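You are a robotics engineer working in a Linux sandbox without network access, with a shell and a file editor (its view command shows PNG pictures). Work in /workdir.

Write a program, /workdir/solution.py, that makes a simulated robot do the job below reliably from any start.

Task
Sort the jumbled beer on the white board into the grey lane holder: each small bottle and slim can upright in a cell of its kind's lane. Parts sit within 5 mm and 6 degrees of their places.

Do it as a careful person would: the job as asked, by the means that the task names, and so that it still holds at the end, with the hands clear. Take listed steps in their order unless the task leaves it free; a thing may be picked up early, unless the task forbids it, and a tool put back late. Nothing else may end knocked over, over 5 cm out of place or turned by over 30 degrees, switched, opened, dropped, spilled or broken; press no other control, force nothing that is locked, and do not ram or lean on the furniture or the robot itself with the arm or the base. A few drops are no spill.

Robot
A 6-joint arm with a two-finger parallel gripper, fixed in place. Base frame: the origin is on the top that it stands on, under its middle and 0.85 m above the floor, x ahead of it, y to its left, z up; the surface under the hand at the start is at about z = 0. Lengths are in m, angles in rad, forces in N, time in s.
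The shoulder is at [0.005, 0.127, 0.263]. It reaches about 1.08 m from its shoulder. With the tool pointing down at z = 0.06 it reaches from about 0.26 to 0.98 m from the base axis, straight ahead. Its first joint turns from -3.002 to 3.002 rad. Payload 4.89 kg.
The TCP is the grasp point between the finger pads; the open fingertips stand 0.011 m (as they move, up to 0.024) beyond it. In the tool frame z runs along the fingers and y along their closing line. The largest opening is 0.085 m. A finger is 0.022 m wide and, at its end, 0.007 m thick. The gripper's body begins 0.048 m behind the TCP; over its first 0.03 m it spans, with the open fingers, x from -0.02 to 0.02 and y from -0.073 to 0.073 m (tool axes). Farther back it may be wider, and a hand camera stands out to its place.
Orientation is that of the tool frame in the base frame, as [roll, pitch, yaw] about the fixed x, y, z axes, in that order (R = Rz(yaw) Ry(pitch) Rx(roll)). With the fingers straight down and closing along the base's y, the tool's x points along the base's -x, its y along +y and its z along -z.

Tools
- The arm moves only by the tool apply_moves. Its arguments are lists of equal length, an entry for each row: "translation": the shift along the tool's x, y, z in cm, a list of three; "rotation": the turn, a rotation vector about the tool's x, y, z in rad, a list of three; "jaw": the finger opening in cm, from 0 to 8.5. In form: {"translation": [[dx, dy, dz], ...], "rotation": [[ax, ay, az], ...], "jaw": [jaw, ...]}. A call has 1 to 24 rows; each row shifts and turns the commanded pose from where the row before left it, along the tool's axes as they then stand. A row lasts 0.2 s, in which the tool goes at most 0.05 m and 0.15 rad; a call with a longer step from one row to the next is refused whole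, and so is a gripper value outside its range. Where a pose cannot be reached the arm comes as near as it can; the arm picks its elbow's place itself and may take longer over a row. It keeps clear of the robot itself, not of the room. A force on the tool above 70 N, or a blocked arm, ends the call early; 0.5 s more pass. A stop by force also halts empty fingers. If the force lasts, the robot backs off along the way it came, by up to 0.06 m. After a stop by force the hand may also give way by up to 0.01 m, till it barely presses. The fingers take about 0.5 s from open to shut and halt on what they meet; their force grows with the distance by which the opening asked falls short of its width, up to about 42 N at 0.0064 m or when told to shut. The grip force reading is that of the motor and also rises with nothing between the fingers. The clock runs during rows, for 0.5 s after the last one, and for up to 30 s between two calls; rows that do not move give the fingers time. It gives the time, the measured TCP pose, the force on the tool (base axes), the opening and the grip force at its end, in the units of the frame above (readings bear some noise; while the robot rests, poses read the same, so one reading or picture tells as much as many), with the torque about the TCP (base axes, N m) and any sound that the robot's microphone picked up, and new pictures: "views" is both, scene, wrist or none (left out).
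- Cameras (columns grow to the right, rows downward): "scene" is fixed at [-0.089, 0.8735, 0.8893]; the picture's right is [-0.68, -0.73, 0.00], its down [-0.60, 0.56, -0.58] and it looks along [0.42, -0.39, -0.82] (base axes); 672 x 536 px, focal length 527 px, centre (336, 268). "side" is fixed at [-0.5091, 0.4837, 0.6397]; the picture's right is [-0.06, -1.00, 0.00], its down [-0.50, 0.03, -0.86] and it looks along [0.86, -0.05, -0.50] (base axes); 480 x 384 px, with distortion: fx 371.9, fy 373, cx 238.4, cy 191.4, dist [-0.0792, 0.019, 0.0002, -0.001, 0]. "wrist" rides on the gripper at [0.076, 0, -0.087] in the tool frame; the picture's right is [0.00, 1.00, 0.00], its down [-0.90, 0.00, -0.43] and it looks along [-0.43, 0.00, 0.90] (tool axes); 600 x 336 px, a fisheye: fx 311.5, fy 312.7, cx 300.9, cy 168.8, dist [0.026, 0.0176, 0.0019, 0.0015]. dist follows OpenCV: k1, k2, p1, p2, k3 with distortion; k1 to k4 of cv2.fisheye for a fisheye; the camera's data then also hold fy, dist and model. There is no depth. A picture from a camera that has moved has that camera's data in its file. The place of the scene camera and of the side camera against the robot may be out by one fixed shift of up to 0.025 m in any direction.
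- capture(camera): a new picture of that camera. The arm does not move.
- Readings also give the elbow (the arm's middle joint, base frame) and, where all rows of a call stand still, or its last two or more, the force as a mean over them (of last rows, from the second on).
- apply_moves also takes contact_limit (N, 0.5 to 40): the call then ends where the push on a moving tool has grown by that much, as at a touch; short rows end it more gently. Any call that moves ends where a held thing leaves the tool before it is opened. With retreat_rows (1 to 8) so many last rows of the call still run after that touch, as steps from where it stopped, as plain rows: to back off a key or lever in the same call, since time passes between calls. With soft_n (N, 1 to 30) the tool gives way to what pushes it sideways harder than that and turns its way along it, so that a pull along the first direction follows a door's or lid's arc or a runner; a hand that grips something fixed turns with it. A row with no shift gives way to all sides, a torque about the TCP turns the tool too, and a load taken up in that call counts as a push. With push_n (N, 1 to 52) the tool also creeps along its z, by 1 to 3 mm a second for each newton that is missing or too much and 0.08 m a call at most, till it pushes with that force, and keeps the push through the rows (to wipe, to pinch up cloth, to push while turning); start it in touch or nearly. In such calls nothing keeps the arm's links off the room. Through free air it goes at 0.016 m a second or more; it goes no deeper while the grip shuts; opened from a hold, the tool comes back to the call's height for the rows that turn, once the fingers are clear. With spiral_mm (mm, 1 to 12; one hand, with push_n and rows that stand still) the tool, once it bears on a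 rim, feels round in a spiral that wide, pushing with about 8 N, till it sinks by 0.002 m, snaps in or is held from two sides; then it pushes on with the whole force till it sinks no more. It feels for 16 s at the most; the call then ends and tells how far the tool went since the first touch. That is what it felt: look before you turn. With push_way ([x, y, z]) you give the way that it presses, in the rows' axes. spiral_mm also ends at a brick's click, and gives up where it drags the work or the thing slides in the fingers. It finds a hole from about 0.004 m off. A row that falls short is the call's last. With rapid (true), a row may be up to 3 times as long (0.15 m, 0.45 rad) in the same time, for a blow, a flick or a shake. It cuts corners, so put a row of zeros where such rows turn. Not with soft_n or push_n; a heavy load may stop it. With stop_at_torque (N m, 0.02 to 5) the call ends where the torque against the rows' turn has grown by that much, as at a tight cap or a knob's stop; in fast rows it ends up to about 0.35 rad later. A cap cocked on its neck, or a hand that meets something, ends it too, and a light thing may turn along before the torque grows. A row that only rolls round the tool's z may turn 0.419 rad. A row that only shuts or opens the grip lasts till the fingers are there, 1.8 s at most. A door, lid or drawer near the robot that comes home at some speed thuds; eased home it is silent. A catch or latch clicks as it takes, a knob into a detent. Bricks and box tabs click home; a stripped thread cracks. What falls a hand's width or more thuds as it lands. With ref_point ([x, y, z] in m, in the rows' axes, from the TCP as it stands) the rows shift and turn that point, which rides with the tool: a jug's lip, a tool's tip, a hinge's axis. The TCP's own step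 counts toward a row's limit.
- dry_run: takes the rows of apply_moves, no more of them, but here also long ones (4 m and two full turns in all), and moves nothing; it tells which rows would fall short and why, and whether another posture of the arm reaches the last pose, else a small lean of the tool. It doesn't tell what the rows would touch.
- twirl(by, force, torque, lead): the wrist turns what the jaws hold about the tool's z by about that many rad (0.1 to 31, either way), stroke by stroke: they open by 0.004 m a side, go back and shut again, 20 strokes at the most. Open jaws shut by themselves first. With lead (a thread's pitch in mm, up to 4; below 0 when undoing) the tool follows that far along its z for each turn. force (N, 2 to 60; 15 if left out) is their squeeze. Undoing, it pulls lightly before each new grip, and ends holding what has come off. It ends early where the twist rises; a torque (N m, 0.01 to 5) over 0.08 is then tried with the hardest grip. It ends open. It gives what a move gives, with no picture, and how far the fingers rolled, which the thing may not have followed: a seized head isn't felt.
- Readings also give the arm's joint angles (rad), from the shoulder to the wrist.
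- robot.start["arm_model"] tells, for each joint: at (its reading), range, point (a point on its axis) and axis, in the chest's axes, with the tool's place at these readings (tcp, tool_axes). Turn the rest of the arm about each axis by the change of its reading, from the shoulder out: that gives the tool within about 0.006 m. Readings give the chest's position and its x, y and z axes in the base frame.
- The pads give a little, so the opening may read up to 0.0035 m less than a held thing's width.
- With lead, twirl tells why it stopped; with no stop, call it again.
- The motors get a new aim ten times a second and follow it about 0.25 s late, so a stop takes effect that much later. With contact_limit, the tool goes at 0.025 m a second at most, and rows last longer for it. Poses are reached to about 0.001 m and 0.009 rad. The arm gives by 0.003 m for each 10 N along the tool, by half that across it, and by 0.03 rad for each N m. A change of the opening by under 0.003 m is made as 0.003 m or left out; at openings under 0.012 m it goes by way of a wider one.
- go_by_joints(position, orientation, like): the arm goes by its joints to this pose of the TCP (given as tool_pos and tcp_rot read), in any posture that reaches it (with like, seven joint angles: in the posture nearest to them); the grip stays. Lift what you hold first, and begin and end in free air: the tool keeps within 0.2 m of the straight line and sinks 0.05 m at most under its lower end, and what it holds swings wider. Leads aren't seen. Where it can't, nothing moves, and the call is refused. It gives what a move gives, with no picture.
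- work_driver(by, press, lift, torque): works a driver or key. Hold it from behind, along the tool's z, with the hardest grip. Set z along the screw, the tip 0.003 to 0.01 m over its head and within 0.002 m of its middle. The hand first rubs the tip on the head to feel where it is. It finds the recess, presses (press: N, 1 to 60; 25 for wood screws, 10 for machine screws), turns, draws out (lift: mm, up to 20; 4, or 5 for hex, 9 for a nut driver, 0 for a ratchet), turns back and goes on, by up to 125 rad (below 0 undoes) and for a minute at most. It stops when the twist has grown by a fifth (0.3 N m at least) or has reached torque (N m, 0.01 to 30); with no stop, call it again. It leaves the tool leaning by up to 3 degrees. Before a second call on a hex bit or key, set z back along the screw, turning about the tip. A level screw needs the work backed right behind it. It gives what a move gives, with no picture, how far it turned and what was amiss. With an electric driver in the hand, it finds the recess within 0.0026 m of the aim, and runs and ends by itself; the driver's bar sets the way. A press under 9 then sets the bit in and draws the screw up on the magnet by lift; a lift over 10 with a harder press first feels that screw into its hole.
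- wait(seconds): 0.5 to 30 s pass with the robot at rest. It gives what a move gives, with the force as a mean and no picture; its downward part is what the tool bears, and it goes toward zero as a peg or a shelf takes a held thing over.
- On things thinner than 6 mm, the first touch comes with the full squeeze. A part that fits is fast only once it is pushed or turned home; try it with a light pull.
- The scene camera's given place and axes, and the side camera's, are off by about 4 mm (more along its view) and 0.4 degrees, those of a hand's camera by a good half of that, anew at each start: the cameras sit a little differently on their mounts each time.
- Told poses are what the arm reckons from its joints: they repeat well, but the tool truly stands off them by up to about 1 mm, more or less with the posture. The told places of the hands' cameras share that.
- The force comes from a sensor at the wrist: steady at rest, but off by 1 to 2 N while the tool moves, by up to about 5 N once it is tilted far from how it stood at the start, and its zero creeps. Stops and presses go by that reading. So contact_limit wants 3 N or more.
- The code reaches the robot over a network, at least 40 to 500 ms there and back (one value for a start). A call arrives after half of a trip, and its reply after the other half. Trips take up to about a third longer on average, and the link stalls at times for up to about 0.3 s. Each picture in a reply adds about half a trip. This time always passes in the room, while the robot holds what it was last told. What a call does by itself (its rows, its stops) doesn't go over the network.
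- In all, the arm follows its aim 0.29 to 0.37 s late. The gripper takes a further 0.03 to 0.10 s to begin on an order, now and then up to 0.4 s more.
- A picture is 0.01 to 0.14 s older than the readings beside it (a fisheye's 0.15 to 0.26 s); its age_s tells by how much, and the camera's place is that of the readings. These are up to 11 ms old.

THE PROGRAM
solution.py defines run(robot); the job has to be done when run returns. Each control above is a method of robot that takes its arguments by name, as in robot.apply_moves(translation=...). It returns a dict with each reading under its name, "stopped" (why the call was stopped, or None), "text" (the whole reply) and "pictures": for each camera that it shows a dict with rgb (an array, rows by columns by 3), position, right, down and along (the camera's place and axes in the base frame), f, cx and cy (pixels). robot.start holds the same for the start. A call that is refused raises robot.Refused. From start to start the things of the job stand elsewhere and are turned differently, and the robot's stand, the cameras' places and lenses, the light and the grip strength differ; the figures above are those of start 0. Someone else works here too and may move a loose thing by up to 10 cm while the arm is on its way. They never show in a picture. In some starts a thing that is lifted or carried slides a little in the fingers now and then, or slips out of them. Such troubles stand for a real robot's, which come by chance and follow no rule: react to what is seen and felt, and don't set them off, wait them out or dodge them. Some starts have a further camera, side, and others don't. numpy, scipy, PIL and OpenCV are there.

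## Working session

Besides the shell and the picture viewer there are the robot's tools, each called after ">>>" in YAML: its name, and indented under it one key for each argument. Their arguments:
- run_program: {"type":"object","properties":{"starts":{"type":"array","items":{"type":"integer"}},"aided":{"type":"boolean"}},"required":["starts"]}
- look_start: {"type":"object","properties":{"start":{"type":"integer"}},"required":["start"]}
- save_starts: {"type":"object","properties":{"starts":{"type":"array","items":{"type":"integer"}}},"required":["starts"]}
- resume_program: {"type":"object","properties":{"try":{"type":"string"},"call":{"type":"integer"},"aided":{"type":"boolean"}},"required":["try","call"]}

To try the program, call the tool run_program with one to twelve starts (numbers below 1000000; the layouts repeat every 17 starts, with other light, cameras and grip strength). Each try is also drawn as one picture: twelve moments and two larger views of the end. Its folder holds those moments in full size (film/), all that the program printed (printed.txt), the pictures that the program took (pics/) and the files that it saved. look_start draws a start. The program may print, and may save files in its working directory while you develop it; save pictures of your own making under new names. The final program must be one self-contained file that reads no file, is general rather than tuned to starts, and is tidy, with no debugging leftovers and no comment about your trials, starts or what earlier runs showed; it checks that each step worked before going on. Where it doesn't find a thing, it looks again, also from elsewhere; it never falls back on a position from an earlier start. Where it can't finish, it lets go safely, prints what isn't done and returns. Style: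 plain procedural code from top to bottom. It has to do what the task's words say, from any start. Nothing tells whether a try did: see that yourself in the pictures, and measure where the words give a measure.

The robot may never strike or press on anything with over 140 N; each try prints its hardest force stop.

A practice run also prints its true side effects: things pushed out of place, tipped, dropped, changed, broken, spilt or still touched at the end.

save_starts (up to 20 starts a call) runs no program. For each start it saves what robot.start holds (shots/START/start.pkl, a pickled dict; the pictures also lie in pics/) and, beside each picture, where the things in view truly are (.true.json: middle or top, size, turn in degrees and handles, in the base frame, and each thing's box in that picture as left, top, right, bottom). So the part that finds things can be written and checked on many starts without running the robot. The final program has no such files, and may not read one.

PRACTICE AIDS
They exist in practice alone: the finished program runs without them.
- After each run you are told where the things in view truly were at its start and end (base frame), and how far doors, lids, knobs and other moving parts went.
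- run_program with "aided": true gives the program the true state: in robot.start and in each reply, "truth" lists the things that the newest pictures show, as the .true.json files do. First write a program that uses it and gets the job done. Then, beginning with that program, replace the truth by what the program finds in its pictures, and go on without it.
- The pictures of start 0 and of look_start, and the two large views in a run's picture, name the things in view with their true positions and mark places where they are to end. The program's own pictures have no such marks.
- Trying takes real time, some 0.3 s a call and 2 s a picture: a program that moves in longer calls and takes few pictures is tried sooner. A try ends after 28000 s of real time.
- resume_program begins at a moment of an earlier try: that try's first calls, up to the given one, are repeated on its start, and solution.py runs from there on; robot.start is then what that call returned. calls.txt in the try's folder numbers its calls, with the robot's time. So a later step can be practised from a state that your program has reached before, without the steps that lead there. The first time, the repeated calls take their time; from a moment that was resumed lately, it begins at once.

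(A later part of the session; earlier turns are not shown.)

View /workdir/runs/019_start2049/film.png

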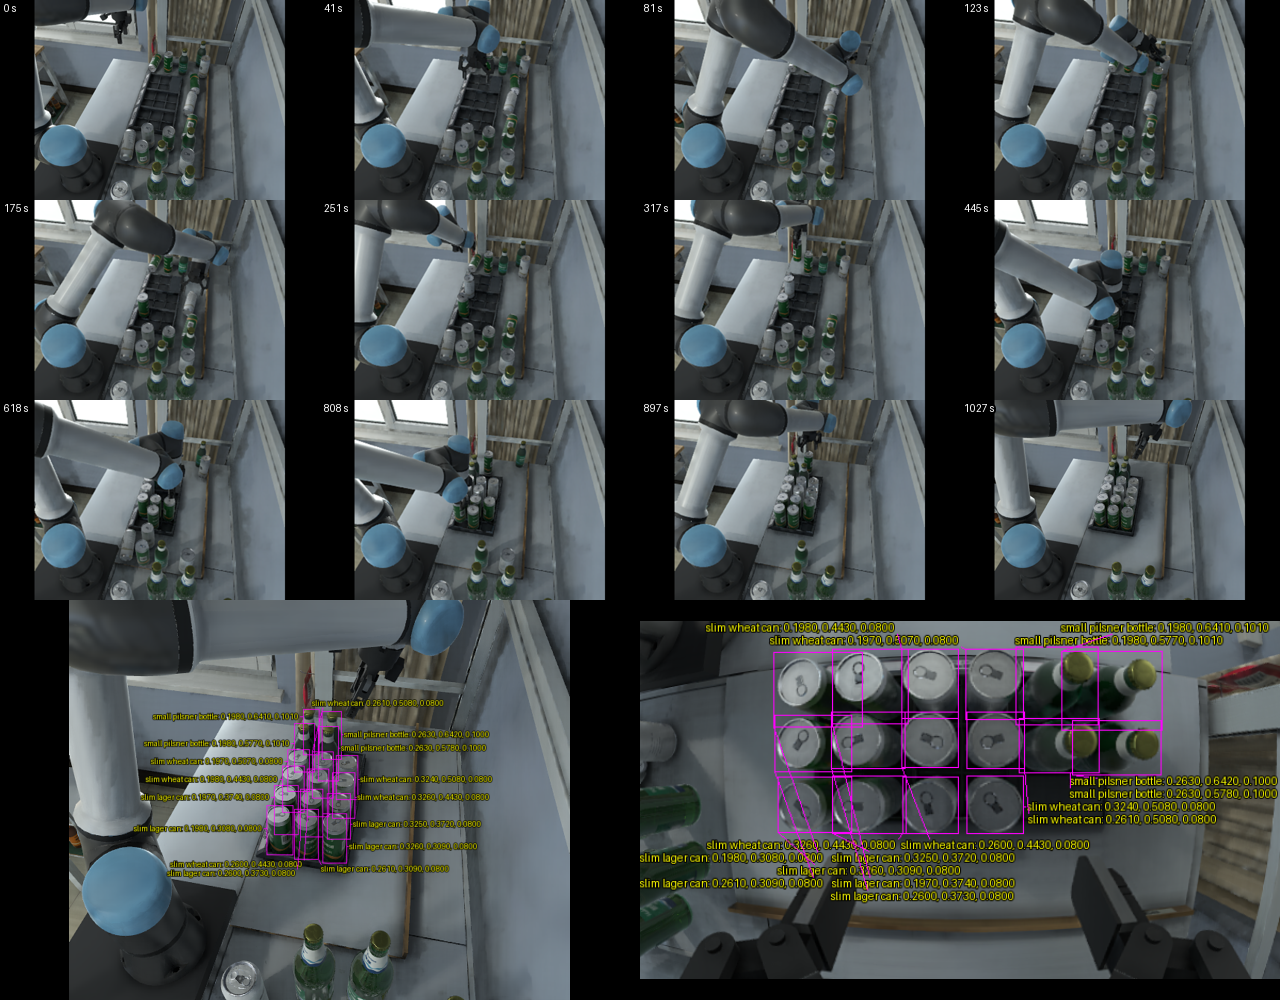

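```bash
cd /workdir && python3 - <<'E'
import glob,os,cv2,numpy as np
fs=sorted(glob.glob('runs/019_start2049/pics/*wrist.png'),key=lambda f:int(os.path.basename(f).split('_')[0]))[-10:]
ims=[]
for f in fs:
    im=cv2.imread(f); cv2.putText(im,os.path.basename(f),(4,18),0,.6,(0,0,255),2); ims.append(im)
while len(ims)%3: ims.append(np.zeros_like(ims[0]))
cv2.imwrite('/tmp/last2049.png',np.vstack([np.hstack(ims[i:i+3]) for i in range(0,len(ims),3)]))
E
```

```text
(no output)
```

View /tmp/last2049.png

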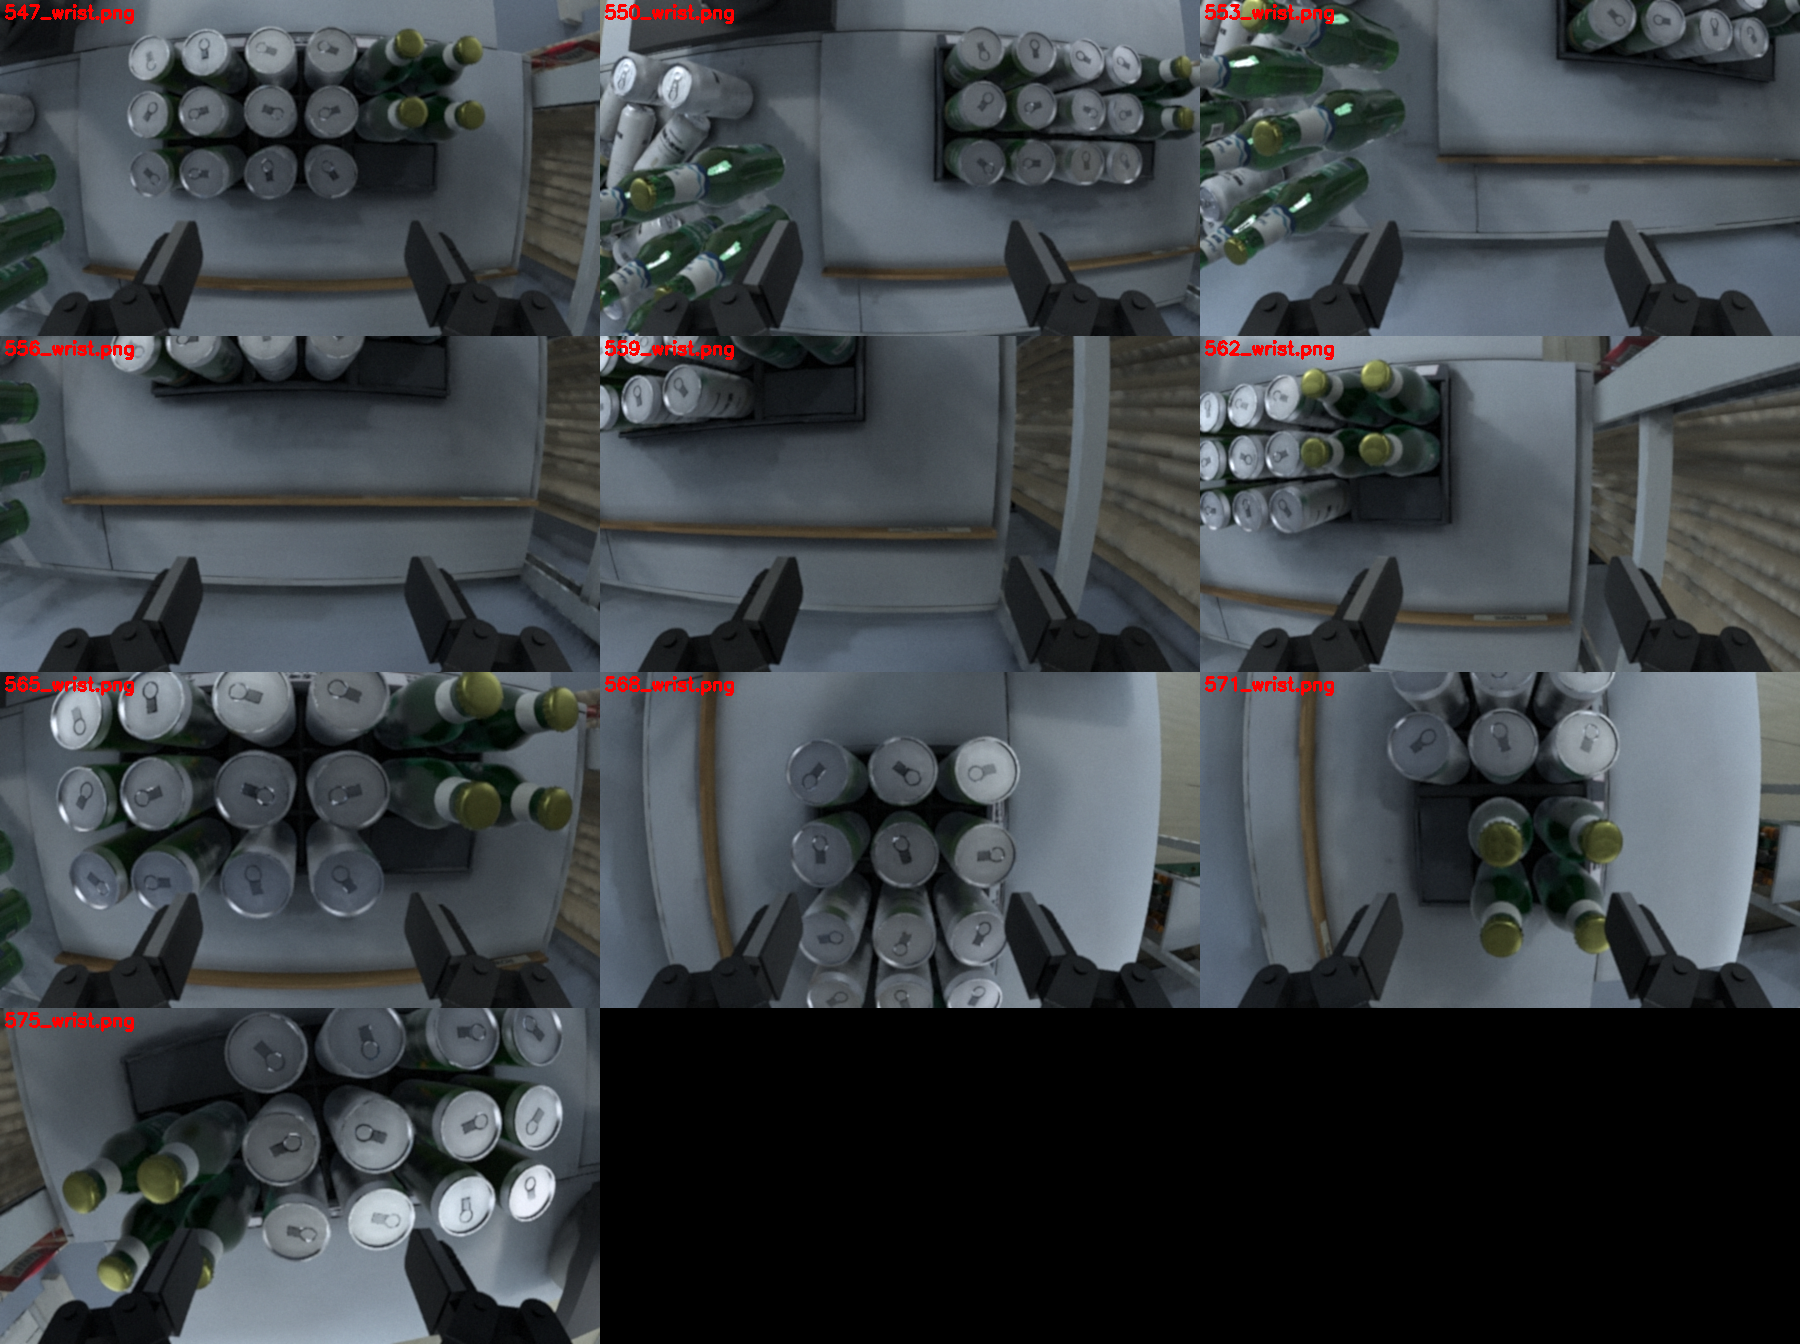

